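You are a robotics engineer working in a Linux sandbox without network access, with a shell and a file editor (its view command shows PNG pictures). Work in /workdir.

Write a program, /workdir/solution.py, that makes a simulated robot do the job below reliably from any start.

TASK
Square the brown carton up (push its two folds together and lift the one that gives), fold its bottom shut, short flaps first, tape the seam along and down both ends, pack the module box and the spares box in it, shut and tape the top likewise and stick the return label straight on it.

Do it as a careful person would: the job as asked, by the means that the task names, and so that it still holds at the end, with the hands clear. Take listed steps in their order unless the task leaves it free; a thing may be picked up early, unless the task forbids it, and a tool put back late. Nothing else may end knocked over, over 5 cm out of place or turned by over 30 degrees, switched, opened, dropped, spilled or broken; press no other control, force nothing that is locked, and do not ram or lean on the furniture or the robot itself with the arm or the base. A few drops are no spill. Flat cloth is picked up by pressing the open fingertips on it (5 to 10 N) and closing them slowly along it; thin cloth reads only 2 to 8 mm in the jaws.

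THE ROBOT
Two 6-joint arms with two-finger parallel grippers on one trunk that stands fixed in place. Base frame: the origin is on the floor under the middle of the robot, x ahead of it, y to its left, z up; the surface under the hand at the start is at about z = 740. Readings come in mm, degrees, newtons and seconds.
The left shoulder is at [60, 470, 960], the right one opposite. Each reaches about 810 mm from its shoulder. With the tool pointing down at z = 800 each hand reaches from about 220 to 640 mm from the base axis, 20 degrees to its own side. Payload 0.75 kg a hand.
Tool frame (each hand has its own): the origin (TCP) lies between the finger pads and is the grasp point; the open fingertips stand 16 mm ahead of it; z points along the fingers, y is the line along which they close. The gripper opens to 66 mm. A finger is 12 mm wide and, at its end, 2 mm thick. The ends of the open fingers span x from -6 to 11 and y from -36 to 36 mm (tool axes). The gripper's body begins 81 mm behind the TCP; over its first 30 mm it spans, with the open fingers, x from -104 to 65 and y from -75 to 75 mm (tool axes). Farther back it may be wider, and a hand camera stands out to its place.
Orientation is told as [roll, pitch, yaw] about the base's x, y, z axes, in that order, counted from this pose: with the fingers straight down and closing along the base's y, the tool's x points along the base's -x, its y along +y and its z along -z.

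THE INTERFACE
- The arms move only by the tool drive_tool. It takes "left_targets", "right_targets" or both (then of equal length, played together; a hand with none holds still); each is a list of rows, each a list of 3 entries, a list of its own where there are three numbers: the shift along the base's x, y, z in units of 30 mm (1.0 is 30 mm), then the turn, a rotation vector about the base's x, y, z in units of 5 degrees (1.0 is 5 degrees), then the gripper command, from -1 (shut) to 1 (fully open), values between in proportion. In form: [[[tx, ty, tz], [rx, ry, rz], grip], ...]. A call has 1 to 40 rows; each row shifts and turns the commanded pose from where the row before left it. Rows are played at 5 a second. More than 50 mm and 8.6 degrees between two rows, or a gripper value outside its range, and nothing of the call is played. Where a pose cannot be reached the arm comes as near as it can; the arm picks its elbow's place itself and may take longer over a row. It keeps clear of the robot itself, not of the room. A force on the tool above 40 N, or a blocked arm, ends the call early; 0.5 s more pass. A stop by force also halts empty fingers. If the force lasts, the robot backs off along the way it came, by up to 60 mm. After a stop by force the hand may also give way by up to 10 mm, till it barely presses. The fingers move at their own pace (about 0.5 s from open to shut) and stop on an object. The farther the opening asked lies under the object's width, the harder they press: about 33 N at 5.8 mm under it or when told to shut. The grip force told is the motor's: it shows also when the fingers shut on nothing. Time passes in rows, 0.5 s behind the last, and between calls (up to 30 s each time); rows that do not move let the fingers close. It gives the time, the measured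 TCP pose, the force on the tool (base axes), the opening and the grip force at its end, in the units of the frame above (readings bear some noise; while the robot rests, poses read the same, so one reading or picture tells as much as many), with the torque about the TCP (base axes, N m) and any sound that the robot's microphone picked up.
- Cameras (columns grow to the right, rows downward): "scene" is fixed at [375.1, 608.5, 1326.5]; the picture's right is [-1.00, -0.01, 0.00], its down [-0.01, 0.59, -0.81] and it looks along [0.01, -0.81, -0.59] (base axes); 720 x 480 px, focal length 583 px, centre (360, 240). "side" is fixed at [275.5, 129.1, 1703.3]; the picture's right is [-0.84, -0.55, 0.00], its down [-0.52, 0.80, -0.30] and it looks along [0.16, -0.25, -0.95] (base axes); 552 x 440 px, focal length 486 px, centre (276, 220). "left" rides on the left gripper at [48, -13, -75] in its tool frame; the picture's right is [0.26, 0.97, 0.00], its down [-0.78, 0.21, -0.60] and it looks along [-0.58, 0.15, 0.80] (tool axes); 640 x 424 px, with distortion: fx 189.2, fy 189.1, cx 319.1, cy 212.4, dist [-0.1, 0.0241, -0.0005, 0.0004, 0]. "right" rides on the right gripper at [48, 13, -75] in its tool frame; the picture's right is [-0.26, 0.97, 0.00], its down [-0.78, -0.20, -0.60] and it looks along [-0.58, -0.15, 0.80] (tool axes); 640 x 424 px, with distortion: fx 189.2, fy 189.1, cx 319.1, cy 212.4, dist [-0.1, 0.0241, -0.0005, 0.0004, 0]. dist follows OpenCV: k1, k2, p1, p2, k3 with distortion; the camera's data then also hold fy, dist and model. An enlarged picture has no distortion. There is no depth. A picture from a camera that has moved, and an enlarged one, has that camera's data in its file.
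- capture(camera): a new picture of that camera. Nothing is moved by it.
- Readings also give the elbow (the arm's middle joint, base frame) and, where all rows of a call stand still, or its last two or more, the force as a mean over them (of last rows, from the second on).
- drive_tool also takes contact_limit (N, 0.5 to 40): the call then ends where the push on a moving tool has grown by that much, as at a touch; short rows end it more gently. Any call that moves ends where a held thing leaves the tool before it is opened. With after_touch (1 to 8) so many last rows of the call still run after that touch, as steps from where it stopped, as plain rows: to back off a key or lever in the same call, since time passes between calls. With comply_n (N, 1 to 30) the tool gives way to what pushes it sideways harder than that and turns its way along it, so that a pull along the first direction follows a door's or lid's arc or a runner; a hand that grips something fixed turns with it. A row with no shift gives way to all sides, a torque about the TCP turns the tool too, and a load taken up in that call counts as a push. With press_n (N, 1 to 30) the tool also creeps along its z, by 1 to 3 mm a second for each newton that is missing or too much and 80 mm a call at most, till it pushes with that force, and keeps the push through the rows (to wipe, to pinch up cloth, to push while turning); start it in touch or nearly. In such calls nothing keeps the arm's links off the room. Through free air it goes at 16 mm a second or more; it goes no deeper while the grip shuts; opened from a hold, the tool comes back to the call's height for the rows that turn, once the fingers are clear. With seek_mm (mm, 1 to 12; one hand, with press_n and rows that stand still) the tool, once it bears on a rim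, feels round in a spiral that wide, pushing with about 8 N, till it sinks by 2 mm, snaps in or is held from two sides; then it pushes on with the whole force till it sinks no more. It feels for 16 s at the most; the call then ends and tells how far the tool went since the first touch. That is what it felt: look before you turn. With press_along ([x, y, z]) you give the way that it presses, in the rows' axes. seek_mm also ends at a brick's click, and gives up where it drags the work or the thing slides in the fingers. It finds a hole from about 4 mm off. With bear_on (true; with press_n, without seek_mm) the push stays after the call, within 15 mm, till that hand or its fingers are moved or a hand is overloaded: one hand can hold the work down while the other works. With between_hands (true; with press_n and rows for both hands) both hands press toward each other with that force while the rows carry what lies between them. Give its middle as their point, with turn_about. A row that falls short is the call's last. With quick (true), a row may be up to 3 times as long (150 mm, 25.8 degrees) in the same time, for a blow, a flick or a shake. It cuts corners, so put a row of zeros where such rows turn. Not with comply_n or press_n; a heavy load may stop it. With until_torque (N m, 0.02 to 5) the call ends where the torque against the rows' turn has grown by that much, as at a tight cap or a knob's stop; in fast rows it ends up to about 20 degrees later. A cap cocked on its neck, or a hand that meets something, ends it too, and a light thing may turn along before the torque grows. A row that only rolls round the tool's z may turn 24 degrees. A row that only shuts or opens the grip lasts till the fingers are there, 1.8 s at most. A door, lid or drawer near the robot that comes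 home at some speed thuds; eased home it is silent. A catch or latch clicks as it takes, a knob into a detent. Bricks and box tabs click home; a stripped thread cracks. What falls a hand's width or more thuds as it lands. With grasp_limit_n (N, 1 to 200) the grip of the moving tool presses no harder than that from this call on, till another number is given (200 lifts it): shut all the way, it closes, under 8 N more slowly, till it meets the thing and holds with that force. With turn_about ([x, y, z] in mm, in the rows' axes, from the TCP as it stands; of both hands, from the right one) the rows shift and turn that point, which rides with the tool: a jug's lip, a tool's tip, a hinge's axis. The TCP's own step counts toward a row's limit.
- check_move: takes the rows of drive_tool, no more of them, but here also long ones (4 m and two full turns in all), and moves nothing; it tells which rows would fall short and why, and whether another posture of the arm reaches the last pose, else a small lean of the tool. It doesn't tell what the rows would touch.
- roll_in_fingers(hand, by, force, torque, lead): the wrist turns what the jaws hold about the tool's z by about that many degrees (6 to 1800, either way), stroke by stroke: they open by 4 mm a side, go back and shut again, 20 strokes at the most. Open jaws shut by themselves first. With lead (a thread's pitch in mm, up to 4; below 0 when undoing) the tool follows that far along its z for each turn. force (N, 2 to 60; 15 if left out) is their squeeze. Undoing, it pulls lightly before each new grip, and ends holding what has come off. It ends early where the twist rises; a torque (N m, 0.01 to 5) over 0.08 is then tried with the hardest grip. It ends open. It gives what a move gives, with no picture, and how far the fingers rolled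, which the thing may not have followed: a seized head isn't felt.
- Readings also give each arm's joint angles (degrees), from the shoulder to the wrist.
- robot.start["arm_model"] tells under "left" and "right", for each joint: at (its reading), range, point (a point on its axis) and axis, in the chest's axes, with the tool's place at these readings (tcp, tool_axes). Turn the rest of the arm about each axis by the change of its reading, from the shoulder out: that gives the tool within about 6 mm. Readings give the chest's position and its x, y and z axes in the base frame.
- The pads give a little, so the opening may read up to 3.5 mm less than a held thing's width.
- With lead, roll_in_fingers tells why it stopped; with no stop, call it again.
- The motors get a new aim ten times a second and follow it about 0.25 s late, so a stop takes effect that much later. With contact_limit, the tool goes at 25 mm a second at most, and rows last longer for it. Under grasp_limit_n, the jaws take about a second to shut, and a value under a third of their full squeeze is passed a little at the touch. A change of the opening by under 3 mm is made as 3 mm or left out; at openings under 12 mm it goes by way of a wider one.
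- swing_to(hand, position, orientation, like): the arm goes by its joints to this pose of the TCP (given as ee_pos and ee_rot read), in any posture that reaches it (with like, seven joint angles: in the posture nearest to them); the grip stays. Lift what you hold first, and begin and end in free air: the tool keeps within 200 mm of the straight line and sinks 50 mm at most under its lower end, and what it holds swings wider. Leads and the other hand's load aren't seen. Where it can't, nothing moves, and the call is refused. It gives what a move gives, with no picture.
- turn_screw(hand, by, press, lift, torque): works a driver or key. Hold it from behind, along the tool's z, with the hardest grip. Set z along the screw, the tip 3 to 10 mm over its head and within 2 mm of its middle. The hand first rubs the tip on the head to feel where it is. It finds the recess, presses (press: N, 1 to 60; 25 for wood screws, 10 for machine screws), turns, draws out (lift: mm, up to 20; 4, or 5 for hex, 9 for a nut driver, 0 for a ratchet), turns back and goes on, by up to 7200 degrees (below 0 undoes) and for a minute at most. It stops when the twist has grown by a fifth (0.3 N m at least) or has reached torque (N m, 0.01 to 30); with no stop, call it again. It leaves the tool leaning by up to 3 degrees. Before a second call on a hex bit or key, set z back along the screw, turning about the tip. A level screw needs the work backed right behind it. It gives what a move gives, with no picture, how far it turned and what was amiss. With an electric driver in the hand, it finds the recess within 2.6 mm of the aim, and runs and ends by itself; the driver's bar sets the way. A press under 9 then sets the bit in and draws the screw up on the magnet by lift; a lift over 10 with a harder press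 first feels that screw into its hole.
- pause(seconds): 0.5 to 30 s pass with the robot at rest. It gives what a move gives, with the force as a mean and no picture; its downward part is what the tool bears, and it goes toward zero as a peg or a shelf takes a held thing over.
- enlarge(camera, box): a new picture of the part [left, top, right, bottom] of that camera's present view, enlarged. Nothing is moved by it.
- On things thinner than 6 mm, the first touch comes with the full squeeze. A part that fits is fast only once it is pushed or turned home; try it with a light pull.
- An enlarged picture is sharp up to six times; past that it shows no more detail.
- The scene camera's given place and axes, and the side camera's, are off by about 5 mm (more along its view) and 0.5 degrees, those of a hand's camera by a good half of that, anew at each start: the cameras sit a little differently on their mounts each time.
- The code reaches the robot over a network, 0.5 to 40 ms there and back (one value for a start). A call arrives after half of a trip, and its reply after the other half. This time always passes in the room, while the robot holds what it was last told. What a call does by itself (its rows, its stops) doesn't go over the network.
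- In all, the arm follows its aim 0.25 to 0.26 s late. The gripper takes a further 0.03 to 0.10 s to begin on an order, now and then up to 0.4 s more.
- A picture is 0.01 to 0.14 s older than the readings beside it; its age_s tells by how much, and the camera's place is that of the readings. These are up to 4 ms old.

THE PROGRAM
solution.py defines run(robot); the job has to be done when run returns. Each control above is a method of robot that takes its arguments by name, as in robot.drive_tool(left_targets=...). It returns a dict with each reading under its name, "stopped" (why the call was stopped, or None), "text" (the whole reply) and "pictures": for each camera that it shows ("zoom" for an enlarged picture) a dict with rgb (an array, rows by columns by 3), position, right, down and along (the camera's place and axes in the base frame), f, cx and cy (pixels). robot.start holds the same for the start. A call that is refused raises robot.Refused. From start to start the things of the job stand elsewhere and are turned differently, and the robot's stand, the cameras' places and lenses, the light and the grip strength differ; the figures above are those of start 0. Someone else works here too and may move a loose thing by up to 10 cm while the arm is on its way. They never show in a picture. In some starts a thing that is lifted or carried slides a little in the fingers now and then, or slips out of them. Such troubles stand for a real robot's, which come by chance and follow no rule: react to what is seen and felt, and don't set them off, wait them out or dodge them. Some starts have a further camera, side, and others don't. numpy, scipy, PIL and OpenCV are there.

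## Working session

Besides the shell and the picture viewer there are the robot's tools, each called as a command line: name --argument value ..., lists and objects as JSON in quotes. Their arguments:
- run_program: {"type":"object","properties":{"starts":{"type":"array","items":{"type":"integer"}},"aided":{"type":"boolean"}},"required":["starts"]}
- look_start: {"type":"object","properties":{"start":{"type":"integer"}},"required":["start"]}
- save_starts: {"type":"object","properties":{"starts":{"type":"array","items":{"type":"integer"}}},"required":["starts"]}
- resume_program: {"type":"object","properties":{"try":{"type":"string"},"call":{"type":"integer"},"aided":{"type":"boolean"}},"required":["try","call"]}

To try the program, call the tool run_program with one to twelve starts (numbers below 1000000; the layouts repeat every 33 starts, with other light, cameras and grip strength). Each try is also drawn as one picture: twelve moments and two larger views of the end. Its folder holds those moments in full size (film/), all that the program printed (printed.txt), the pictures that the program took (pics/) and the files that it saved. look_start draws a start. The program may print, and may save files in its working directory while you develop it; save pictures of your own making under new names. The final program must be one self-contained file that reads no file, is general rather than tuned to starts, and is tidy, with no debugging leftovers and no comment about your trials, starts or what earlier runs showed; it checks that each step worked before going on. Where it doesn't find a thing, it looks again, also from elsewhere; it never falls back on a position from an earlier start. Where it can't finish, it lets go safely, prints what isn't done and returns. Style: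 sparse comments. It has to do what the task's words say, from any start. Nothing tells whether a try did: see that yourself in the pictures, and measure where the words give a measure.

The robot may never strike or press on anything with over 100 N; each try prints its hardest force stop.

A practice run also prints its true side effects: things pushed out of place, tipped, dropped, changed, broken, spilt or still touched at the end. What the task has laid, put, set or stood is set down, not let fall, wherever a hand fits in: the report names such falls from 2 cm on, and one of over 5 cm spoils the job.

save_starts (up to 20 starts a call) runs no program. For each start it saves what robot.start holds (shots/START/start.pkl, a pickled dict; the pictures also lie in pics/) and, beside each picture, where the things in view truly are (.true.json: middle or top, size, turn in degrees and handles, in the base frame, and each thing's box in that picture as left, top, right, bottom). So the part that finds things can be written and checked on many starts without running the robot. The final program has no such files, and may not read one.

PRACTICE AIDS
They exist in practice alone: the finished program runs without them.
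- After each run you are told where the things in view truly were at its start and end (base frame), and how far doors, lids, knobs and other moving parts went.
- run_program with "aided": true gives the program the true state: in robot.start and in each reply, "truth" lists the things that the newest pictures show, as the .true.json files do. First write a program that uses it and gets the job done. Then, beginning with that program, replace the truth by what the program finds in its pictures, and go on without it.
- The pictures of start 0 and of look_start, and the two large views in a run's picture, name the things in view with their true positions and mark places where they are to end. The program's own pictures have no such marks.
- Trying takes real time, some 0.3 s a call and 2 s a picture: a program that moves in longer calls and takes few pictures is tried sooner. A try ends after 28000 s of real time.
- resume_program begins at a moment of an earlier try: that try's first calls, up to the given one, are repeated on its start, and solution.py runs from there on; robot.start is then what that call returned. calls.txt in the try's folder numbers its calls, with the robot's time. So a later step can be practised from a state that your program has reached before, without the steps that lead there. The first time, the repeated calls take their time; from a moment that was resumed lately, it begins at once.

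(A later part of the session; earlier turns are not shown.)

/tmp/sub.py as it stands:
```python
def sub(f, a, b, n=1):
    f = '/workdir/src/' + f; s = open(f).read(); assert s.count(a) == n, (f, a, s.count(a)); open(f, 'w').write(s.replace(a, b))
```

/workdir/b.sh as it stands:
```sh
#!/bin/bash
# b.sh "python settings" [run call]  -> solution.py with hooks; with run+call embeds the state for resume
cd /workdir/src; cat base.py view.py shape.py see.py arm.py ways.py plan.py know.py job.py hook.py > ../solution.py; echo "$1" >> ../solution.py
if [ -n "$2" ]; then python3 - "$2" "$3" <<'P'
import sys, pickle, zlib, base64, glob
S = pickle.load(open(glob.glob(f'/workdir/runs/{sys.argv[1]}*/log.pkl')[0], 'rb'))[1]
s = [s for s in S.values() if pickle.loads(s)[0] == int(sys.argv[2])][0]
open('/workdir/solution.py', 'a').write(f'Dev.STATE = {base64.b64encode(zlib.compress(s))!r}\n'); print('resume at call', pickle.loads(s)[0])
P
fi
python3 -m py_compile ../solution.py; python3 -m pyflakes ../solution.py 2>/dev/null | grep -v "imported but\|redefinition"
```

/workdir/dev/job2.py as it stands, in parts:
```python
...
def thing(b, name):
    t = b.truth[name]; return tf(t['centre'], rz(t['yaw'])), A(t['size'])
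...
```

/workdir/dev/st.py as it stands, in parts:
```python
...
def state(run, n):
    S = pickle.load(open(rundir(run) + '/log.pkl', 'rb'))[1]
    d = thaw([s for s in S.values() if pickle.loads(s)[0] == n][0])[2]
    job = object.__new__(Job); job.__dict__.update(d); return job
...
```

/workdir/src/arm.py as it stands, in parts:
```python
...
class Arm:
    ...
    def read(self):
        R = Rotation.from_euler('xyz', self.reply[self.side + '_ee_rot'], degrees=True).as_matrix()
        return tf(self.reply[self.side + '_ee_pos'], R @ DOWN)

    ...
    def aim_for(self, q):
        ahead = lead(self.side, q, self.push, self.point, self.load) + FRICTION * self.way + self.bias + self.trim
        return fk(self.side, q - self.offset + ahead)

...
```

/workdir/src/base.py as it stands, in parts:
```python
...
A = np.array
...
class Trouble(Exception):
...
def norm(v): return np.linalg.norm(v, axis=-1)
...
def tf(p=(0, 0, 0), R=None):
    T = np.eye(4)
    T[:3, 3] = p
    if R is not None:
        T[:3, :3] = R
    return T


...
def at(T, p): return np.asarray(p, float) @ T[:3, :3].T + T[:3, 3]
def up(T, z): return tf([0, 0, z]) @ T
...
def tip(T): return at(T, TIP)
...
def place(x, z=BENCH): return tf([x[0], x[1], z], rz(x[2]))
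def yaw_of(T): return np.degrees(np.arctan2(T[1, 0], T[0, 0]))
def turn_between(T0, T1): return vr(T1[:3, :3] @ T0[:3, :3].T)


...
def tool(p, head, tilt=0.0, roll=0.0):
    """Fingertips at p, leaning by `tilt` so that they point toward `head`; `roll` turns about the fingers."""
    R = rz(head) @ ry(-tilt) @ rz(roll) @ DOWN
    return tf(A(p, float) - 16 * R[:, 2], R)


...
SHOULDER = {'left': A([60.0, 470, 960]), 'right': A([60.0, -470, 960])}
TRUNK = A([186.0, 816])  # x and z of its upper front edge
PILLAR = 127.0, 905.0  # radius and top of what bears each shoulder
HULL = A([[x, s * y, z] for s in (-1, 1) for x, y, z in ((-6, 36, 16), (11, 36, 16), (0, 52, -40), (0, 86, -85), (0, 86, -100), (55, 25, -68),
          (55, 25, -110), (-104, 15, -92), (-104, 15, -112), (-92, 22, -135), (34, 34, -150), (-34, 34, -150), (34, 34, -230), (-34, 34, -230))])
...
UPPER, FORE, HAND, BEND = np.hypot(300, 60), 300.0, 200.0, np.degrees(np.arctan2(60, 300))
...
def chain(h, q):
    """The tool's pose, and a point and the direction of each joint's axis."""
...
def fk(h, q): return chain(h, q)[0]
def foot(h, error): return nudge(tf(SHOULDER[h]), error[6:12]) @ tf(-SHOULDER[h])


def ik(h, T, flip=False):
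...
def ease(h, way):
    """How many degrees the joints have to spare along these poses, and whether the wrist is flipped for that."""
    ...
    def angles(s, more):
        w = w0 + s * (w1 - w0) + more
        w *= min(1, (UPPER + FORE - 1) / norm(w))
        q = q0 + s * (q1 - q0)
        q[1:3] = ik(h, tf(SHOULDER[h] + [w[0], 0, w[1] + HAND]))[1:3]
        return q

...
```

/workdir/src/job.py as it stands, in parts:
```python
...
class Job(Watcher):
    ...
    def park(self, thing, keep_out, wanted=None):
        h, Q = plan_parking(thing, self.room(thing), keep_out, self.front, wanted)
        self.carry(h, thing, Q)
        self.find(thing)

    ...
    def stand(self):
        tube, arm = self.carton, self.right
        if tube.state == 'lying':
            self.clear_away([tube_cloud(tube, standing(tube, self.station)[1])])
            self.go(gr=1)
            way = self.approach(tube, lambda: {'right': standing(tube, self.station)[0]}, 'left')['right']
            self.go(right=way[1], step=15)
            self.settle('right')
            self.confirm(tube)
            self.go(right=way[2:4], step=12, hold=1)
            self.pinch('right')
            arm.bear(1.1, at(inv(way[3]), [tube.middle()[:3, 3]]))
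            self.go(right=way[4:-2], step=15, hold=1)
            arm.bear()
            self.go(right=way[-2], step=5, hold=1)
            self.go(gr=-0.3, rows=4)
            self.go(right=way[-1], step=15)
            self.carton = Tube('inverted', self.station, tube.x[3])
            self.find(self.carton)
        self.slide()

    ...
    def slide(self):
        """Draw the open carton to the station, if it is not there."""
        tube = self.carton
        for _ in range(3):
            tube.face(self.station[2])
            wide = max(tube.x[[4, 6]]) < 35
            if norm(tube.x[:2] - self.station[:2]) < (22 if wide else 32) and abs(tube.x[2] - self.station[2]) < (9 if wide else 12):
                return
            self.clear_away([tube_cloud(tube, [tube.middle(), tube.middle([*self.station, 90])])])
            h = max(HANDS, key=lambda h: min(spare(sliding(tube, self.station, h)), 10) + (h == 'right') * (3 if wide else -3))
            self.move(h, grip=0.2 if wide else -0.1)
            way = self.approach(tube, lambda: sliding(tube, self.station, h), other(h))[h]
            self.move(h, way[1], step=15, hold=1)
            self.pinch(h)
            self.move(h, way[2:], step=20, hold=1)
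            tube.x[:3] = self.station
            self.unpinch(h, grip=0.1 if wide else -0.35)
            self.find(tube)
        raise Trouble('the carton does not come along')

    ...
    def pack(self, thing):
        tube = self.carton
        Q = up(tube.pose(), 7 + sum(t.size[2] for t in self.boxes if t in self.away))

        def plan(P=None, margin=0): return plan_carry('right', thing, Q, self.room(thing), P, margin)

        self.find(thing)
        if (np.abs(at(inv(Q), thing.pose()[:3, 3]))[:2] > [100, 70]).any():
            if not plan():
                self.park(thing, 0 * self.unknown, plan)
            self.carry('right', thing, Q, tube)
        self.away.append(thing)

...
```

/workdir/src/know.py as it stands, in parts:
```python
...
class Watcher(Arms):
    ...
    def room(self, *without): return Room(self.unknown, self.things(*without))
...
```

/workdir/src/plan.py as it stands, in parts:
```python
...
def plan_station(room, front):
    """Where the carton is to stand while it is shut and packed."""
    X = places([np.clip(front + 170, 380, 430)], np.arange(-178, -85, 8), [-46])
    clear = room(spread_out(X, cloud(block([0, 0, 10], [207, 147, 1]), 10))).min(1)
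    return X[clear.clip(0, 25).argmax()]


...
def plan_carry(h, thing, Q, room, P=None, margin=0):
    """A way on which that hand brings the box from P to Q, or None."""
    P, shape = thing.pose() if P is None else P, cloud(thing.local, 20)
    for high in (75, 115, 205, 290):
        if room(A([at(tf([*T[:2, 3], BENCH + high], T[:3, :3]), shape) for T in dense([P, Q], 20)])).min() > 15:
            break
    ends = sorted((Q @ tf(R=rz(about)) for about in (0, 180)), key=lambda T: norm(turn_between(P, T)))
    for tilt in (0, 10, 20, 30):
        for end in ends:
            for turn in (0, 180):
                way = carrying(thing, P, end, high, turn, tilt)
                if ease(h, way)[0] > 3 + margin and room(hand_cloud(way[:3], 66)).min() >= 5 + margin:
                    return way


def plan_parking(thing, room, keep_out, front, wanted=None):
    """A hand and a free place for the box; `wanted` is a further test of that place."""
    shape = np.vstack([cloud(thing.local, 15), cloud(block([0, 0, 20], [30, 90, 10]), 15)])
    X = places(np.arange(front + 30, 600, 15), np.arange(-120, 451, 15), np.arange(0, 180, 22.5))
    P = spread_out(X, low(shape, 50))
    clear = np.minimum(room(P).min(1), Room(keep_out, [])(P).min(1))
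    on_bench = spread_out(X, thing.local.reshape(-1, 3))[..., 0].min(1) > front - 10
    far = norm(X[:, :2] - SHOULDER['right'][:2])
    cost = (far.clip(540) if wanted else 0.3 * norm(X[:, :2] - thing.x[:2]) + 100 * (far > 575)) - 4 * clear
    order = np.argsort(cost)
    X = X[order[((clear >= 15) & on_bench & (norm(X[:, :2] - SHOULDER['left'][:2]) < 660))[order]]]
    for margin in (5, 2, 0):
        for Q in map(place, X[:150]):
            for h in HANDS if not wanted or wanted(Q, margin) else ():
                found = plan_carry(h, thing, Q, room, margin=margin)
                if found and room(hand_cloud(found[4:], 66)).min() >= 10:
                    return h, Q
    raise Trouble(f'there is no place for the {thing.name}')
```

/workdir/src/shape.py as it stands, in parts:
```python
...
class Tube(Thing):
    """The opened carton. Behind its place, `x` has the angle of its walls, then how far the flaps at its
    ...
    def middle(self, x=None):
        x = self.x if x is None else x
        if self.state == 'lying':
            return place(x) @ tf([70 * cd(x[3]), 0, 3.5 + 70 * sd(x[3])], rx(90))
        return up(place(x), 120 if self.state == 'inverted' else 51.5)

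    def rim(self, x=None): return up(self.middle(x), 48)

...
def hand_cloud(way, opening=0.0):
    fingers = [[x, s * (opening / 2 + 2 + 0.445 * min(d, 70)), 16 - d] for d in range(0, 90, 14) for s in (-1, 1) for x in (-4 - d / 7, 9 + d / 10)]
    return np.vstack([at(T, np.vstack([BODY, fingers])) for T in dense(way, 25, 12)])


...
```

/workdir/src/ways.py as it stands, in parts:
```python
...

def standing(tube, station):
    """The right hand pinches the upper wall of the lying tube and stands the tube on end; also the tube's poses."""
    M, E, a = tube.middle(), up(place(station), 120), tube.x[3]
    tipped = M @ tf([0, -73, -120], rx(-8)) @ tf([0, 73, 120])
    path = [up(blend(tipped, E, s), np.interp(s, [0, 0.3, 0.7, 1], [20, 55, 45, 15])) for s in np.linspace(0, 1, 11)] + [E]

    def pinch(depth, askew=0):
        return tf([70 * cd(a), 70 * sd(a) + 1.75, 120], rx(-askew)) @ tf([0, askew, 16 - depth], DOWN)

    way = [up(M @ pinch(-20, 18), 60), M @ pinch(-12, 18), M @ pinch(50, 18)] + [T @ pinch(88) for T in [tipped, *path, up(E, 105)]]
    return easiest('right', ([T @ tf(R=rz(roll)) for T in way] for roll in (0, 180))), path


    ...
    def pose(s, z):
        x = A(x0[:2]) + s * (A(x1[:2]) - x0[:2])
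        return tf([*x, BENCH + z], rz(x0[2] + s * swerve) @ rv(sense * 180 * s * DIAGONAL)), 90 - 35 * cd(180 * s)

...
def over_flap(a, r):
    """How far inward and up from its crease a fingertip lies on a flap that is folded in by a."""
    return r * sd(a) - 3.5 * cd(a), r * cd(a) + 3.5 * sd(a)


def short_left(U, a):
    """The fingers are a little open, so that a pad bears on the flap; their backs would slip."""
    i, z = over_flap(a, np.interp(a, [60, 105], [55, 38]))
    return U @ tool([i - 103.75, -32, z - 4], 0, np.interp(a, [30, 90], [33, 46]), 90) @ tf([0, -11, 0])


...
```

```bash
cd /workdir; cd src; PYTHONPATH=/tmp python3 - <<'E'
from sub import sub
sub('ways.py', '''def standing(tube, station):
    """The right hand pinches the upper wall of the lying tube and stands the tube on end; also the tube's poses."""
    M, E, a = tube.middle(), up(place(station), 120), tube.x[3]
''', '''def landing(station):
    """Where the tube is stood: at the station, or nearer if its far wall would be out of reach there."""
    far = norm((at(place(station), [0, 72, 0]) - SHOULDER['right'])[:2])
    return station - np.interp(far, [543, 598], [0, 1]) * A([70, 0, 44])


def standing(tube, station):
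    """The right hand pinches the upper wall of the lying tube and stands the tube on end; also the tube's poses."""
    M, E, a = tube.middle(), up(place(landing(station)), 120), tube.x[3]
''')
sub('job.py', "self.carton = Tube('inverted', self.station, tube.x[3])", "self.carton = Tube('inverted', landing(self.station), tube.x[3])")
E
cd ..; python3 dev/dry2.py 115_start17 | grep -v hop; W=190 ./L 115_start20 340 400 | head -50
```

```text
115_start17
  station [415. -90. -46.]
  carry left module box [440. 375.]
  drag [380.  60. -90.]
  carry left module box [290.  60.]
  carry right module box [415. -90.]
  carry left spares box [275.  45.]
  carry right spares box [415. -90.]
  ok 388
[340] spread:1825 l [324 -65 1003] e[0 1 1] 1d F[-3 8 -1] w40.0 | r [287 -262 1003] e[0 0 1] F[4 4 3] w39.6
[341] spread:1826 l [369 -71 941] e[0 1 0] F[1 0 3] w40.0 | r [360 -258 941] e[1 -1 -1] F[-8 -3 -2] w39.6
[344] SEE carton upright [382 -182 -46 90 1 6 2 3] m0.88 s163 err [2 -5 0 1 1 6 1 3] z790 up1.000
[345] spread:1826 l [371 -73 942] e[-1 0 1] F[-6 14 -1] w40.0 | r [363 -260 942] e[2 -1 0] 1d F[-8 -3 -3] w39.6
[346] spread:1827 l [397 -95 893] e[-1 2 2] F[-9 14 1] w40.0 | r [349 -249 884] e[0 0 -1] F[2 -1 4] w39.6
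[347] pinch:1794 l [398 -97 893] e[0 1 2] 1d F[-9 16 0] w2.5 | r [349 -248 883] e[0 0 -1] F[1 -1 6] w2.5
[348] spread:1829 l [430 -65 869] e[-2 0 3] 1d F[-8 7 4] w2.8 | r [320 -277 862] e[-1 -1 0] F[4 1 8] w2.5
[349] spread:1830 l [418 -77 887] e[1 1 2] F[2 0 0] w2.5 | r [331 -265 878] e[-1 0 -1] F[-7 -4 2] w2.5
[350] unpinc:1799 l [418 -78 887] e[1 1 2] 1d F[-1 1 -5] w36.6 | r [332 -265 877] e[-1 0 -1] F[-4 -2 0] w36.6
[351] unpinc:1800 l [411 -37 927] e[1 0 -1] F[10 -12 -2] w36.6 | r [323 -296 929] e[0 0 0] 1d F[1 0 -6] w36.6
[352] spread:1833 l [327 -68 1000] e[0 1 -1] F[0 0 -2] w36.6 | r [289 -265 1002] e[0 0 2] F[1 1 -4] w36.6
[355] SEE carton upright [379 -179 -46 90 -27 4 -25 3] m0.93 s243 err [0 -2 0 1 0 4 2 3] z790 up1.000
[355] STEP 6 packing the module box
[356] pack:1846 l [193 173 957] e[0 0 4] 1d F[3 -8 1] w36.6
[357] pack:1846 r [204 -59 951] e[0 0 -2] 1d F[-2 -7 -1] w36.6
[360] SEE module box [245 60 -113] m0.94 s73 err [1 -2 -1] z755 t0
[361] carry:1453 r [204 -58 951] e[0 0 -2] F[-1 -7 0] o
[362] grasp:1409 l [181 203 932] e[1 -1 4] 1d F[2 -7 0] w36.6 | r [241 47 831] e[1 2 2] F[-4 -14 0] o
[365] SEE module box [245 61 -113] m0.95 s92 err [1 -1 -1] z755 t0
[366] grasp:1409 r [241 49 831] e[1 2 2] F[-5 -15 0] o
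[367] grasp:1410 r [240 47 786] e[0 0 4] F[0 1 4] o
[368] grasp:1411 r [240 47 786] e[0 0 4] F[0 2 3] o right hand out of reach, approached as far as the arm can: row 1 (row 1: the arm would meet the robot's body; short by 4.0 mm and 0.0 degr
[371] SEE module box [245 61 -113] m0.95 s85 err [1 -1 -1] z755 t0
[372] grasp:1413 r [240 46 785] e[0 -1 31] F[0 1 4] o right hand out of reach, approached as far as the arm can: row 1 (row 1: the arm would meet the robot's body; short by 16.0 mm and 1.0 d
[372] TROUBLE an arm fell short of its goal <lambda>:1937 pack:1850 carry:1454 grasp:1413 move:827 go:801 check:822
[375] MARK let_go
[376] let_go:1926 l [179 205 984] e[-1 1 2] F[1 -1 -7] w36.6
[377] let_go:1926 r [238 43 822] e[-1 -3 -13] 1d F[1 3 -6] o
[378] review:1356 r [284 -267 993] e[-3 -4 -8] 1d F[5 5 3] o
[379] review:1356 l [323 -68 1001] e[-1 -1 0] 1d F[-8 14 -4] w36.6
[382] SEE carton upright [379 -180 -46 90 -27 5 -25 2] m0.89 s222 err [0 -2 0 1 0 4 2 2] z790 up1.000 of [222, 238, 119, 38, 44, 49, 42]
[383] pack:1846 l [194 175 956] e[0 0 3] F[4 -9 2] w36.6
[384] pack:1846 r [205 -55 951] e[1 2 -2] F[-1 -5 0] o
[387] SEE module box [245 60 -113] m0.92 s73 err [1 -2 -1] z755 t0
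[388] carry:1453 r [205 -55 951] e[0 2 -2] F[-2 -5 0] o
[389] grasp:1409 l [179 202 933] e[-1 -1 5] 1d F[3 -8 -1] w36.6 | r [240 48 830] e[1 2 1] 1d F[-5 -15 0] o
[392] SEE module box [245 61 -113] m0.95 s94 err [1 -1 -1] z755 t0
[393] grasp:1409 r [240 49 830] e[1 2 1] 1d F[-4 -9 1] o
[394] grasp:1410 r [240 47 784] e[0 1 2] 1d F[1 2 4] o
[395] grasp:1411 r [240 47 780] e[1 0 -2] F[-5 -15 2] o
[398] SEE module box [246 61 -113] m0.95 s86 err [2 -1 -1] z755 t0
[399] grasp:1413 r [240 47 780] e[1 0 26] F[0 -4 4] o right hand out of reach, approached as far as the arm can: row 1 (row 1: the arm would meet the robot's body; short by 7.0 mm and 0.0 de
[399] TROUBLE an arm fell short of its goal <lambda>:1937 pack:1850 carry:1454 grasp:1413 move:827 go:801 check:822
```

```bash
cd /workdir; cat > dev/t20.py <<'E'
exec(open('/workdir/dev/st.py').read())
job = state('115_start20', 355)
tube = job.carton; thing = job.boxes[0]; thing.x = A([245., 61, -113]); Q = up(tube.pose(), 7)
way = plan_carry('right', thing, Q, job.room(thing))
print(ease('right', way), job.front)
for T in way[1:3]:
    P = at(T, HULL); d = (P[:, ::2] - TRUNK).max(1); k = np.argsort(d)[:4]
    print(T[:3, :3].round(2), tip(T)); print([(HULL[i], P[i].round(), d[i].round()) for i in k])
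    q = ik('right', T, ease('right', way)[1]); print(q, chain('right', q)[1][2:4])
    Tr = fk('right', q - job.right.offset); print('read', tip(Tr), job.right.offset, job.right.foot[:3, 3])
    P = at(Tr, HULL); d = (P[:, ::2] - TRUNK).max(1); k = np.argsort(d)[:4]; print([(HULL[i], P[i].round(), d[i].round()) for i in k])
    Ta = job.right.aim_for(job.right.angles(T, q)); P = at(Ta, HULL); d = (P[:, ::2] - TRUNK).max(1); k = np.argsort(d)[:4]; print('aim', tip(Ta), [(HULL[i], P[i].round(), d[i].round()) for i in k])
E
python3 dev/t20.py; grep -n "^ *36[6-8]\|^ *372" runs/115_start20/calls.txt | cut -c1-300; grep -l "robot's body" runs/*/log.txt | tail -20
```

```text
(5.2727806931339956, False) 200.0
[[-0.4 -0.9  0. ]
 [-0.9  0.4  0. ]
 [ 0.   0.  -1. ]] [239.1  47.2 782. ]
[(array([11, 36, 16]), array([202.,  51., 782.]), np.float64(16.0)), (array([  0,  52, -40]), array([191.,  68., 838.]), np.float64(22.0)), (array([-6, 36, 16]), array([208.,  67., 782.]), np.float64(22.0)), (array([ 55,  25, -68]), array([195.,   6., 866.]), np.float64(50.0))]
[70.9 49.9 61.5  0.  68.6  3.9] [[ 147.7 -216.7 1107.5]
 [ 239.1   47.2  998. ]]
read [236.2  49.7 783.3] [-0.9  0.1  0.1  1.4  0.2  2.3] [ 1.3 -1.  -0.1]
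[(array([11, 36, 16]), array([199.,  51., 782.]), np.float64(13.0)), (array([-6, 36, 16]), array([204.,  67., 783.]), np.float64(18.0)), (array([  0,  52, -40]), array([186.,  67., 838.]), np.float64(22.0)), (array([ 55,  25, -68]), array([192.,   6., 866.]), np.float64(50.0))]
aim [240.7  60.2 803.6] [(array([11, 36, 16]), array([203.,  62., 802.]), np.float64(17.0)), (array([-6, 36, 16]), array([209.,  78., 803.]), np.float64(23.0)), (array([  0,  52, -40]), array([189.,  75., 858.]), np.float64(42.0)), (array([ 55,  25, -68]), array([196.,  13., 884.]), np.float64(68.0))]
[[-0.4 -0.9  0. ]
 [-0.9  0.4  0. ]
 [ 0.   0.  -1. ]] [239.1  47.2 754. ]
[(array([  0,  52, -40]), array([191.,  68., 810.]), np.float64(5.0)), (array([11, 36, 16]), array([202.,  51., 754.]), np.float64(16.0)), (array([ 55,  25, -68]), array([195.,   6., 838.]), np.float64(22.0)), (array([-6, 36, 16]), array([208.,  67., 754.]), np.float64(22.0))]
[70.9 52.5 62.1  0.  65.4  3.9] [[ 149.9 -210.5 1094.9]
 [ 239.1   47.2  970. ]]
read [236.1  49.8 755.3] [-0.9  0.1  0.1  1.4  0.2  2.3] [ 1.3 -1.  -0.1]
[(array([  0,  52, -40]), array([186.,  67., 810.]), np.float64(-0.0)), (array([11, 36, 16]), array([199.,  51., 754.]), np.float64(13.0)), (array([-6, 36, 16]), array([204.,  67., 755.]), np.float64(18.0)), (array([ 55,  25, -68]), array([192.,   6., 838.]), np.float64(22.0))]
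aim [240.9  61.3 775.5] [(array([  0,  52, -40]), array([190.,  76., 830.]), np.float64(14.0)), (array([11, 36, 16]), array([203.,  63., 774.]), np.float64(17.0)), (array([-6, 36, 16]), array([209.,  79., 775.]), np.float64(23.0)), (array([ 55,  25, -68]), array([196.,  14., 856.]), np.float64(40.0))]
366:366 677.5 s drive_tool
367:367 678.6 s drive_tool
368:368 679.4 s drive_tool
372:372 681.2 s drive_tool
runs/015_start28/log.txt
runs/036_start28/log.txt
runs/037_start28/log.txt
runs/043_start28/log.txt
runs/044_start28/log.txt
runs/063_start28/log.txt
runs/073_start28/log.txt
runs/082_start28/log.txt
runs/082_start3/log.txt
runs/085_start28/log.txt
runs/097_start3/log.txt
runs/099_start3/log.txt
runs/101_start3/log.txt
runs/102_start3/log.txt
runs/108_start4/log.txt
runs/109_start12/log.txt
runs/110_start13/log.txt
runs/115_start20/log.txt
```

```bash
cd /workdir; cat > dev/x_trunk.py <<'E'
import re
def run(robot):
    job = Job(robot); arm = job.right; out = []
    T0 = arm.read(); T0 = arm.aim
    def rows(Ts):
        R, last = [], T0
        for T in Ts:
            R.append([((T[:3, 3] - last[:3, 3]) / 30).tolist(), (turn_between(last, T) / 5).tolist(), G]); last = T
        return R
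    global G
    for G, tilt, head, roll in [(1, 0, 0, r) for r in (0, 45, 65, 90, 135, 180)] + [(-1, 0, 0, 90), (1, 20, 60, 0), (1, 20, 60, 90), (1, 20, 30, 0), (1, 40, 60, 0)]:
        line = []
        for x in (200, 215, 230, 245, 260, 275, 290, 310, 330):
            a, b = tool([330, -50, 930], head, tilt, roll / 2), tool([x, -20, 900], head, tilt, roll)
            r = robot.check_move(right_targets=rows([a, b, tool([x, -20, 750], head, tilt, roll)]))
            m = re.findall(r'row (\d): ([^;]*); short by ([\d.]+) mm', r['text'])
            if not out: print(r['text'][:600]); out.append(1)
            line.append('ok' if not m else '/'.join(f"{k}:{750 + float(d):.0f}" + ('' if 'body' in w else '?') for k, w, d in m))
        print(G, tilt, head, roll, *line)
E
./b.sh "$(cat dev/x_trunk.py)"
```

```text
(no output)
```

run_program --starts '[20]' --aided true

```text
start 20: the program ran to its end; ended at 3 s after 99 calls; force stops 0; side effects: none; picture: runs/121_start20/film.png
truly, at the start (base frame, mm): brown carton middle [402.0, -32.0, 742.0], turned -115.0 degrees; module box middle [347.0, 155.0, 755.0], turned -180.0 degrees; brown carton inside top [364.0, -14.0, 813.0], turned -115.0 degrees; spares box middle [354.0, 368.0, 756.0], turned 65.0 degrees; return label middle [487.0, 223.0, 815.0], turned -104.0 degrees; brown carton left bottom flap middle [343.0, 29.0, 748.0], turned to 0.0 degrees (shut 90.0, open 0.0); brown carton left wall middle [415.0, -5.0, 748.0], turned to 2.0 degrees (shut 90.0, open 0.0); brown carton front bottom flap middle [326.0, 4.0, 742.0], turned to 0.0 degrees (shut 90.0, open 0.0); brown carton back bottom flap middle [266.0, -123.0, 751.0], turned to 0.0 degrees (shut 90.0, open 0.0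); brown carton back wall middle [342.0, -159.0, 751.0], turned to 178.0 degrees (shut 90.0, open 0.0); label feeder middle [518.0, 215.0, 777.0], turned -104.0 degrees; brown carton left top flap middle [487.0, -40.0, 748.0], turned to 0.0 degrees (shut 90.0, open 0.0); brown carton front top flap middle [478.0, -68.0, 742.0], turned to 0.0 degrees (shut 90.0, open 0.0); brown carton back top flap middle [417.0, -195.0, 751.0], turned to 0.0 degrees (shut 90.0, open 0.0); guide pin middle [390.0, 460.0, 753.0], turned -87.0 degrees; power socket middle [325.0, 460.0, 749.0], turned 3.0 degrees
truly, at the end (base frame, mm): brown carton middle [402.0, -32.0, 742.0], turned -115.0 degrees; module box middle [347.0, 155.0, 755.0], turned -180.0 degrees; brown carton inside top [364.0, -14.0, 813.0], turned -115.0 degrees; spares box middle [354.0, 368.0, 756.0], turned 65.0 degrees; return label middle [487.0, 223.0, 815.0], turned -104.0 degrees; brown carton left bottom flap middle [343.0, 29.0, 748.0], turned to 0.0 degrees (shut 90.0, open 0.0); brown carton left wall middle [415.0, -5.0, 748.0], turned to 2.0 degrees (shut 90.0, open 0.0); brown carton front bottom flap middle [326.0, 4.0, 742.0], turned to 0.0 degrees (shut 90.0, open 0.0); brown carton back bottom flap middle [266.0, -123.0, 751.0], turned to 0.0 degrees (shut 90.0, open 0.0); brown carton back wall middle [342.0, -159.0, 751.0], turned to 178.0 degrees (shut 90.0, open 0.0); label feeder middle [518.0, 215.0, 777.0], turned -104.0 degrees; brown carton left top flap middle [487.0, -40.0, 748.0], turned to 0.0 degrees (shut 90.0, open 0.0); brown carton front top flap middle [478.0, -68.0, 742.0], turned to 0.0 degrees (shut 90.0, open 0.0); brown carton back top flap middle [417.0, -195.0, 751.0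], turned to 0.0 degrees (shut 90.0, open 0.0); guide pin middle [390.0, 460.0, 753.0], turned -87.0 degrees; power socket middle [325.0, 460.0, 749.0], turned 3.0 degrees
truly, parts that move: brown carton left bottom flap turns from 90 (shut) to 0 (open) degrees: 0 at the start, 0 to 0 on the way, 0 at the end; brown carton left wall turns from 90 (shut) to 0 (open) degrees: 2 at the start, 2 to 2 on the way, 2 at the end; brown carton front bottom flap turns from 90 (shut) to 0 (open) degrees: 0 at the start, 0 to 0 on the way, 0 at the end; brown carton back bottom flap turns from 90 (shut) to 0 (open) degrees: 0 at the start, 0 to 0 on the way, 0 at the end; brown carton back wall turns from 90 (shut) to 0 (open) degrees: 178 at the start, 178 to 178 on the way, 178 at the end; brown carton left top flap turns from 90 (shut) to 0 (open) degrees: 0 at the start, 0 to 0 on the way, 0 at the end; brown carton front top flap turns from 90 (shut) to 0 (open) degrees: 0 at the start, 0 to 0 on the way, 0 at the end; brown carton back top flap turns from 90 (shut) to 0 (open) degrees: 0 at the start, 0 to 0 on the way, 0 at the end
right hand would fall short: row 3 (row 3: the arm would meet the robot's body; short by 27.0 mm and 0.0 degrees; no clear posture reaches the last pose from here; it does with the tool turned by [-11.0, 11.0, 0.0] degrees about the base axes)
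1 0 0 0 3:777 ok ok ok ok ok ok ok ok
1 0 0 45 3:834 3:817 3:785 ok ok ok ok ok ok
1 0 0 65 3:834 3:828 3:798 ok ok ok ok ok ok
1 0 0 90 3:832 3:826 3:793 ok ok ok ok ok ok
1 0 0 135 3:833 3:809 3:784 ok ok ok ok ok ok
1 0 0 180 3:777 ok ok ok ok ok ok ok ok
-1 0 0 90 3:832 3:826 3:793 ok ok ok ok ok ok
1 20 60 0 3:837 3:831 3:811 3:790 3:755 ok ok ok ok
1 20 60 90 3:838 3:822 3:805 3:763 ok ok ok ok ok
1 20 30 0 3:837 3:819 3:800 3:786 3:766 ok ok ok ok
1 40 60 0 3:839 3:834 3:822 3:809 3:799 3:775 3:820? ok 3:806?
```

```bash
cd /workdir; cd src; PYTHONPATH=/tmp python3 - <<'E'
from sub import sub
sub('base.py', "((-6, 36, 16), (11, 36, 16), (0, 52, -40),", "((-6, 36, 16), (11, 36, 16), (0, 46, -12), (0, 52, -40),")
sub('plan.py', '''    for tilt in (0, 10, 20, 30):
        for end in ends:
            for turn in (0, 180):
                way = carrying(thing, P, end, high, turn, tilt)
                if ease(h, way)[0] > 3 + margin and room(hand_cloud(way[:3], 66)).min() >= 5 + margin:
                    return way
''', '''    best = 3 + margin, None
    for way in (carrying(thing, P, end, high, turn, tilt) for tilt in (0, 10, 20, 30) for end in ends for turn in (0, 180)):
        score = ease(h, way)[0]
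        if score > best[0]:
            best = max(best, (min(score, room(hand_cloud(way[:3], 66)).min() - 1), way), key=lambda pair: pair[0])
        if best[0] > 8 + margin:
            break
    return best[1]
''')
sub('plan.py', "100 * (far > 575)) - 4 * clear", "100 * (far > 575)) - 4 * clear + 2 * (280 - X[:, 0]).clip(0)")
sub('plan.py', "for margin in (5, 2, 0):", "for margin in (8, 4, 0):")
sub('job.py', "            if not plan():\n                self.park(thing, 0 * self.unknown, plan)", "            if not plan(margin=min(3 * self.attempt, 6)):\n                self.park(thing, 0 * self.unknown, plan)")
E
cd ..; grep -n "HULL\|OUTLINE" src/*.py | grep -v "^src/base.py:.*HULL = "; cat > dev/t20.py <<'E'
exec(open('/workdir/dev/st.py').read())
job = state('115_start20', 355)
tube = job.carton; thing = job.boxes[0]; thing.x = A([245., 61, -113]); Q = up(tube.pose(), 7)
def plan(P=None, margin=0): return plan_carry('right', thing, Q, job.room(thing), P, margin)
for m in (0, 3, 6): w = plan(margin=m); print(m, w and ease('right', w))
t0 = time.time(); h, P = plan_parking(thing, job.room(thing), 0 * job.unknown, job.front, plan); print(h, P[:2, 3], yaw_of(P), ease('right', plan(P)), ease(h, plan_carry(h, thing, P, job.room(thing))), time.time() - t0)
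E
python3 dev/t20.py; (python3 dev/dry2.py 115_start20 115_start17 109_start13 | grep -v hop > /tmp/d1.txt &); python3 dev/dry2.py 115_start21 115_start15 108_start10 | grep -v hop; sleep 20; cat /tmp/d1.txt
```

```text
src/arm.py:15:        self.grip, self.adrift, self.outline = 1.0, False, OUTLINE
src/arm.py:37:        self.load, self.outline = (weight, points.sum(0) / max(len(points), 1)), np.vstack([OUTLINE, points])
src/base.py:140:    P = np.vstack([at(T, HULL) for T in way])
src/shape.py:171:OUTLINE = hand_cloud([np.eye(4)], 66)
src/shape.py:174:def arm_cloud(h, Q, outline=OUTLINE):
src/shape.py:183:def swept(h, way, outline=OUTLINE):
0 (9.570823106516002, False)
3 (9.570823106516002, False)
6 (9.570823106516002, False)
left [290.  15.] 0.0 (20.9555134897668, False) (16.994714547812237, False) 0.15747427940368652
115_start21
  station [ 415. -178.  -46.]
  carry left module box [320. 225.]
  drag [ 390.  -80. -110.]
  carry left module box [290.   0.]
  carry right module box [ 415. -178.]
  carry left spares box [305. -30.]
  carry right spares box [ 415. -178.]
  ok 375
115_start15
  station [ 380. -146.  -46.]
  carry left module box [405. 300.]
  carry left spares box [285. 330.]
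  drag [310.   0. -90.]
  carry left module box [285.  30.]
  carry right module box [ 380. -146.]
  carry left spares box [285.  15.]
  carry right spares box [ 380. -146.]
  ok 402
108_start10
  station [ 430. -178.  -46.]
  carry left module box [370. 300.]
  drag [ 450. -130.  -85.]
  TROUBLE 3 the left arm does not reach that far seal:364 g:126 fold_short_flaps:228 go:121 vet:57 angles:42
115_start20
  station [ 380. -178.  -46.]
  carry left module box [320. 180.]
  drag [ 400. -120. -110.]
  carry left module box [290.  15.]
  carry right module box [ 380. -178.]
  carry left spares box [290.  15.]
  carry right spares box [ 380. -178.]
  ok 378
115_start17
  station [415. -90. -46.]
  carry left module box [440. 375.]
  drag [380.  60. -90.]
  carry left module box [290.  75.]
  carry right module box [415. -90.]
  carry left spares box [290.  45.]
  carry right spares box [415. -90.]
  ok 384
109_start13
  station [ 380. -178.  -46.]
  carry left module box [480. 240.]
  drag [ 310. -100.  -90.]
  carry left module box [285.   0.]
  carry right module box [ 380. -178.]
  carry left spares box [285.   0.]
  carry right spares box [ 380. -178.]
  ok 384
```

```bash
cd /workdir; cat > dev/t_sl.py <<'E'
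exec(open('/workdir/dev/st.py').read())
def sl(U, a, knots, tilts, y=-32, off=-11):
    i, z = over_flap(a, np.interp(a, [60, 105], [55, 38]))
    return U @ tool([i - 103.75, y, z - 4], 0, np.interp(a, knots, tilts), 90) @ tf([0, off, 0])
def reach(T): return UPPER + FORE - norm(T[:3, 3] - HAND * T[:3, 2] - SHOULDER['left'])
for st in ([430, -178, -46], [445, -195, -40], [430, -165, -46], [415, -178, -46]):
    U = Tube('inverted', st, 90).rim()
    for args in (([0, 90], [35, 42], -38, 0), ([30, 90], [33, 46]), ([0, 90], [36, 48]), ([0, 45, 90], [38, 45, 48])):
        print(st, args, [int(reach(up(sl(U, -15, *args), 70)))] + [int(reach(sl(U, a, *args))) for a in range(0, 106, 15)])
E
python3 dev/t_sl.py
```

```text
[430, -178, -46] ([0, 90], [35, 42], -38, 0) [25, 38, 29, 23, 18, 16, 22, 31, 38]
[430, -178, -46] ([30, 90], [33, 46]) [10, 23, 11, 1, 3, 9, 22, 37, 44]
[430, -178, -46] ([0, 90], [36, 48]) [21, 34, 28, 24, 22, 23, 32, 43, 50]
[430, -178, -46] ([0, 45, 90], [38, 45, 48]) [28, 40, 36, 33, 32, 29, 35, 43, 50]
[445, -195, -40] ([0, 90], [35, 42], -38, 0) [-7, 4, -3, -10, -14, -16, -10, -2, 4]
[445, -195, -40] ([30, 90], [33, 46]) [-21, -8, -20, -30, -27, -22, -10, 4, 10]
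[445, -195, -40] ([0, 90], [36, 48]) [-11, 0, -4, -7, -9, -9, 0, 9, 16]
[445, -195, -40] ([0, 45, 90], [38, 45, 48]) [-4, 7, 3, 0, 0, -3, 1, 9, 16]
[430, -165, -46] ([0, 90], [35, 42], -38, 0) [36, 49, 41, 34, 30, 28, 34, 43, 50]
[430, -165, -46] ([30, 90], [33, 46]) [21, 35, 23, 12, 15, 20, 33, 49, 56]
[430, -165, -46] ([0, 90], [36, 48]) [32, 45, 40, 36, 34, 35, 43, 55, 62]
[430, -165, -46] ([0, 45, 90], [38, 45, 48]) [39, 52, 48, 45, 44, 41, 46, 55, 62]
[415, -178, -46] ([0, 90], [35, 42], -38, 0) [29, 42, 34, 28, 23, 21, 27, 36, 43]
[415, -178, -46] ([30, 90], [33, 46]) [15, 28, 16, 6, 9, 14, 27, 42, 49]
[415, -178, -46] ([0, 90], [36, 48]) [25, 38, 33, 29, 27, 28, 37, 48, 55]
[415, -178, -46] ([0, 45, 90], [38, 45, 48]) [32, 45, 41, 38, 37, 34, 40, 48, 55]
```

```bash
cd /workdir; cd src; PYTHONPATH=/tmp python3 - <<'E'
from sub import sub
sub('ways.py', "np.interp(a, [30, 90], [33, 46]), 90)", "np.interp(a, [0, 90], [36, 48]), 90)")
sub('plan.py', "np.arange(-178, -85, 8), [-46])", "np.arange(-170, -85, 8), [-46])")
sub('job.py', '''            if norm(tube.x[:2] - self.station[:2]) < (22 if wide else 32) and abs(tube.x[2] - self.station[2]) < (9 if wide else 12):
                return
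''', '''            shift, turn = (32, 12) if not wide else (12, 6) if self.attempt else (20, 9)
            if norm(tube.x[:2] - self.station[:2]) < shift and abs(tube.x[2] - self.station[2]) < turn:
                return
''')
E
cd ..; (python3 dev/dry2.py 108_start10 108_start7 109_start12 | grep -v hop > /tmp/d1.txt &); python3 dev/dry2.py 109_start4 102_start1 102_start3 | grep -v hop; sleep 10; cat /tmp/d1.txt; ./S 30 2>/dev/null | grep -A8 "115_start18\|115_start2[01]" | head -40
```

```text
109_start4
  station [ 380. -170.  -46.]
  carry left module box [330. 135.]
  drag [ 310. -200.  -90.]
  carry left module box [285.   0.]
  carry right module box [ 380. -170.]
  carry left spares box [285.  15.]
  carry right spares box [ 380. -170.]
  ok 372
102_start1
  station [ 430. -170.  -46.]
  drag [ 380. -100.  -75.]
  carry left module box [320.  15.]
  carry right module box [ 430. -170.]
  carry left spares box [320.   0.]
  carry right spares box [ 430. -170.]
  ok 363
102_start3
  station [ 380. -170.  -46.]
  drag [ 370. -190.  -85.]
  carry right module box [ 380. -170.]
  carry left spares box [290.   0.]
  carry right spares box [ 380. -170.]
  ok 346
== 115_start18 0@0 1@26 2@83 3@106 4@222 5@256 6@288 7@375 8@437 9@749 10@773 11@841 
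[305] TROUBLE the module box has moved <lambda>:1937 pack:1849 park:1472 carry:1454 grasp:1412 confirm:1363
[516] TROUBLE the fingers do not get down round the tape gun seal:1754 take_gun:1702 grasp:1415
[568] TROUBLE stopped in row 5 (right hand): the held thing left the tool; the commanded pose is now the measured seal:1755 g:2086 tape:1716 enter:867 travel:882 go:801 check:816
[654] TROUBLE stopped in row 35 (right hand): the arm was blocked; the commanded pose is now the measured one seal:1756 put_back:1442 enter:867 travel:882 go:801 check:816
[777] TROUBLE swing_to was refused: it found no way there; nothing moved stick:1901 lay_label:1884 approach:1373 enter:865 travel:879 hop:834 call:1976 call:774
[799] HELD label m0.63 [-0 0.5 0.7] [1.3 -0 -1.2] err [2 -2 3] yaw 0 tilt 31 vs 31
[841] SEE label [359 -204 -134] m0.92 s100 err [0 -3 -0] z840 t0
== 115_start21 0@0 1@26 2@174 3@199 4@312 5@339 6@371 7@460 8@524 9@642 10@667 11@718 
[104] TROUBLE stopped in row 4 (left hand): the arm was blocked (hand on something outside); the commanded pose is square_up:1522 push_folds:1554 go:801 check:816
[387] TROUBLE the module box has moved <lambda>:1937 pack:1849 park:1472 carry:1454 grasp:1412 confirm:1363
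[677] HELD label m0.41 [0 0 0] [0 0 0] err [2 0 4] yaw 0 tilt 32 vs 36
[718] SEE label [393 -196 -136] m0.95 s96 err [-1 3 1] z840 t0
== 115_start14 0@0 1@26 2@113 3@136 
[154] TROUBLE the short flaps have not gone in seal:1751 g:2086 fold_short_flaps:1625
[197] TROUBLE the short flaps have not gone in seal:1751 g:2086 fold_short_flaps:1625
[268] TROUBLE the short flaps have not gone in seal:1751 g:2086 fold_short_flaps:1625
--
== 115_start20 0@0 1@26 2@158 3@183 4@297 5@323 6@355 
[105] TROUBLE stopped in row 4 (left hand): the arm was blocked (hand on something outside); the commanded pose is square_up:1522 push_folds:1554 go:801 check:816
[372] TROUBLE an arm fell short of its goal <lambda>:1937 pack:1850 carry:1454 grasp:1413 move:827 go:801 check:822
[399] TROUBLE an arm fell short of its goal <lambda>:1937 pack:1850 carry:1454 grasp:1413 move:827 go:801 check:822
[425] TROUBLE an arm fell short of its goal <lambda>:1937 pack:1850 carry:1454 grasp:1413 move:827 go:801 check:822
[451] TROUBLE an arm fell short of its goal <lambda>:1937 pack:1850 carry:1454 grasp:1413 move:827 go:801 check:822
[478] TROUBLE an arm fell short of its goal <lambda>:1937 pack:1850 carry:1454 grasp:1413 move:827 go:801 check:822
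== 115_start15 0@0 1@26 
[100] TROUBLE the carton does not stay in one place square_up:1515 make_room:1506 drag:1485 approach:1381
```

```bash
cd /workdir; cat /tmp/d1.txt; W=180 ./L 115_start18 505 522; echo ...; W=180 ./L 115_start18 556 600 | head -36; echo ...;  W=180 ./L 115_start18 648 668; echo ...; W=180 ./L 115_start18 773 788
```

```text
108_start10
  station [ 430. -170.  -46.]
  carry left module box [370. 300.]
  drag [ 450. -130.  -85.]
  carry left module box [370.  60.]
  carry right module box [ 430. -170.]
  carry left spares box [385.  30.]
  carry right spares box [ 430. -170.]
  ok 387
108_start7
  station [ 430. -170.  -46.]
  carry left module box [470. 180.]
  drag [ 420. -140.  -90.]
  carry left module box [320.  15.]
  carry right module box [ 430. -170.]
  carry left spares box [320.   0.]
  carry right spares box [ 430. -170.]
  ok 381
109_start12
  station [ 430. -170.  -46.]
  carry left module box [450. 195.]
  carry left spares box [405. 105.]
  drag [ 390. -170.  -80.]
  carry left module box [330.  15.]
  carry right module box [ 430. -170.]
  carry left spares box [330.  15.]
  carry right spares box [ 430. -170.]
  ok 393
[505] take_g:1701 r [291 -267 990] e[0 0 0] F[4 2 2] w49.9
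[506] grasp:1409 r [461 -365 870] e[14 2 59] 9d F[-2 1 -9] w49.9
[507] grasp:1409 r [444 -367 807] e[-2 0 -4] 1d F[0 0 5] w49.9
[510] SEE tape gun [480 -349 3] m0.84 s138 err [1 -2 0] z769 t0
[511] grasp:1409 r [448 -367 808] e[-2 0 -2] 1d F[-7 -1 4] w49.9
[512] grasp:1410 r [447 -368 781] e[-1 0 -1] F[-7 -1 3] w49.9
[515] SEE tape gun [479 -349 3] m0.83 s144 err [0 -2 0] z769 t0
[516] grasp:1413 r [450 -365 763] e[2 3 9] 2d F[-19 -9 27] w49.9
[516] TROUBLE the fingers do not get down round the tape gun seal:1754 take_gun:1702 grasp:1415
[519] MARK let_go
[520] let_go:1926 l [353 -139 892] e[-1 0 -5] F[1 -2 -7] o
[521] let_go:1926 r [450 -365 812] e[0 0 -1] F[7 4 -7] w49.9
[522] review:1356 l [326 -70 986] e[0 1 -3] F[6 -12 0] o | r [298 -276 983] e[9 -11 -6] 4d F[0 0 -7] w49.9
...
[558] SEE tape gun [480 -349 3] m0.84 s139 err [1 -2 0] z769 t0
[559] grasp:1409 r [447 -367 808] e[-2 0 -3] 1d F[-1 0 1] w49.9
[560] grasp:1410 r [447 -368 781] e[-1 0 -1] F[-7 -1 3] w49.9
[563] SEE tape gun [479 -349 3] m0.82 s143 err [0 -2 0] z769 t0
[564] grasp:1413 r [447 -367 754] e[-1 1 -1] F[-4 -1 6] w49.9
[565] grasp:1416 r [447 -367 753] e[-1 0 -1] F[-5 -3 3] w21.6
[566] lift:1425 r [451 -367 813] e[2 1 2] F[8 2 -13] w21.6
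[566] MARK tape
[567] HELD tape gun m0.79 [0.5 0.4 0 ] [1.1 -1 0.2] err centre [1 -2 -1] handle [1 -2 0]
[568] tape:1716 r [471 -358 884] e[-102 -7 -99] 173d F[1 1 3] stopped: stopped in row 5 (right hand): the held thing left the tool; the commanded pose is now the measured one
[568] TROUBLE stopped in row 5 (right hand): the held thing left the tool; the commanded pose is now the measured seal:1755 g:2086 tape:1716 enter:867 travel:882 go:801 check:816
[571] MARK let_go
[572] let_go:1926 l [353 -140 890] e[-2 1 -9] 1d F[1 -3 -6] o
[573] let_go:1926 r [422 -364 899] e[-6 -1 -11] 2d F[7 3 -6]
[574] let_go:1930 r [420 -363 898] e[-7 0 -12] 3d F[4 4 -6] o
[575] review:1356 l [328 -67 983] e[0 2 -7] F[6 -11 0] o | r [285 -266 980] e[-6 -2 -9] 3d F[1 -1 -6] o
[576] review:1356 l [328 -67 983] e[0 2 -7] F[5 -12 0] o | r [285 -266 980] e[-6 -2 -9] 3d F[0 0 -4] o
[579] SEE carton upright [386 -181 -46 90 94 90 91 90] m0.86 s177 err [3 -2 -1 0 41 3 39 3] z790 up1.000 of [176, 45, 70, 182, 137, 136, 119]
[580] fold_l:1649 r [289 -263 992] e[-1 1 3] 1d F[-6 -3 -5]
[581] fold_l:1650 r [378 -237 925] e[2 1 -1] F[-9 -3 -1]
[584] SEE carton upright [385 -181 -46 90 93 90 91 90] m0.85 s162 err [2 -2 -1 0 41 3 38 3] z790 up1.000
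[585] fold_l:1652 r [371 -211 868] e[1 0 1] F[2 0 5]
[586] fold_l:1653 r [373 -208 856] e[1 1 1] F[-1 0 6]
[587] fold_l:1656 l [328 -66 989] e[-1 3 0] F[2 -6 -1] o | r [371 -210 840] e[-1 -1 -3] 1d F[2 1 21]
[588] fold_l:1649 l [326 -67 990] e[-2 2 0] F[2 -7 -1]
[589] fold_l:1650 l [356 -72 916] e[0 0 3] F[0 0 5]
[592] SEE carton upright [386 -182 -46 90 91 90 92 90] m0.85 s124 err [2 -3 0 0 1 0 40 0] z790 up1.000
[593] fold_l:1652 l [367 -116 873] e[1 0 5] F[-8 12 4]
[594] fold_l:1653 l [368 -121 865] e[3 -2 10] 1d F[1 0 5]
[595] fold_l:1656 l [364 -118 847] e[-1 1 4] F[2 -2 25] | r [372 -210 839] e[0 -1 -4] 1d F[2 1 21]
[596] fold_l:1676 l [364 -118 852] e[0 1 2] F[2 -1 -3]
[597] fold_l:1678 l [366 -127 860] e[7 0 9] 1d F[-6 14 3] w21.8
[598] fold_l:1678 l [365 -131 858] e[11 4 7] 1d F[-4 14 3] w44.2
[599] fold_l:1678 l [357 -141 861] e[9 2 9] 1d F[-3 14 3] o
[600] fold_l:1679 l [353 -140 847] e[5 3 3] F[6 -11 20] o
...
[648] tape:1736 r [259 -37 993] e[-4 1 -8] 2d F[1 -10 2] w22.1 heard: rip, rip, rip, rip, rip
[649] tape:1737 l [377 -91 847] e[3 1 4] 2d F[6 -7 20] w32.6 | r [218 8 945] e[2 -2 -1] 1d F[1 -10 -2] w21.6
[650] tape:1739 r [222 1 946] e[-1 -3 0] 1d F[-6 17 -6] w21.8 heard: rip
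[651] tape:1740 r [223 0 918] e[1 -4 2] 1d F[-5 7 2] w21.8 heard: rip
[652] tape:1741 r [206 19 914] e[1 -3 -1] 1d F[1 -13 -2] w21.8
[653] tape:1744 r [419 -197 1080] e[1 -2 -4] F[-9 -5 -9] w21.8 heard: snap
[654] put_ba:1442 r [420 -251 956] e[-19 132 145] 76d F[0 -2 -4] w30.2 stopped: stopped in row 35 (right hand): the arm was blocked; the commanded pose is now the measured one
[654] TROUBLE stopped in row 35 (right hand): the arm was blocked; the commanded pose is now the measured one seal:1756 put_back:1442 enter:867 travel:882 go:801 check:816
[657] MARK let_go
[658] let_go:1926 l [383 -86 892] e[-1 0 -5] 1d F[2 -1 -6] w33.1
[659] let_go:1926 r [390 -287 979] e[1 -1 -2] 4d F[10 4 -7] w21.6
[660] put_ba:1442 r [442 -385 809] e[2 -2 -1] 5d F[-2 0 1] w21.8
[661] set_do:1430 r [441 -383 776] e[3 1 3] 1d F[-7 -1 3] w21.8
[662] set_do:1432 r [439 -383 755] e[0 1 1] F[-8 -3 13] w21.6
[663] set_do:1435 r [437 -384 752] e[-1 0 -2] 1d F[-6 -1 4] w49.7
[664] set_do:1438 r [436 -384 811] e[-2 0 -3] 1d F[3 1 -8] w49.7
[665] review:1356 l [321 -73 985] e[-8 -4 -4] 2d F[2 -3 -4] w33.1 | r [273 -239 963] e[-18 26 -26] 27d F[0 0 -7] w49.7
[666] review:1356 l [321 -73 986] e[-8 -4 -3] 2d F[3 -4 -4] w33.1 | r [290 -264 989] e[0 0 -1] 2d F[0 0 -6] w49.7
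...
[773] STEP 10 sticking it on
[774] lay_la:1884 r [292 -263 989] e[0 1 -1] 1d F[6 5 4] w49.7
[775] lay_la:1884 l [189 -25 926] e[-5 85 19] 53d F[-2 9 1]
[776] lay_la:1884 l [193 -109 907] e[0 1 1] F[-2 7 2]
[777] TROUBLE swing_to was refused: it found no way there; nothing moved stick:1901 lay_label:1884 approach:1373 enter:865 travel:879 hop:834 call:1976 call:774
[780] MARK let_go
[781] let_go:1926 l [192 -107 954] e[-1 2 -3] F[0 -2 -5]
[782] let_go:1926 r [292 -264 1037] e[0 0 -1] 1d F[1 0 -6] w49.7
[783] review:1356 l [330 -68 991] e[1 1 2] F[-6 14 -4] | r [292 -263 985] e[0 0 -4] F[-1 0 5] w49.7
[786] SEE carton upright [386 -181 -45 90 90 90 90 90] m0.93 s215 err [2 -3 0 -1 0 0 0 0] z790 up1.000
[787] lay_la:1884 l [401 331 991] e[1 1 1] F[10 -5 1]
[788] lay_la:1884 r [292 -264 984] e[0 0 -5] F[-1 0 2] w49.7
```

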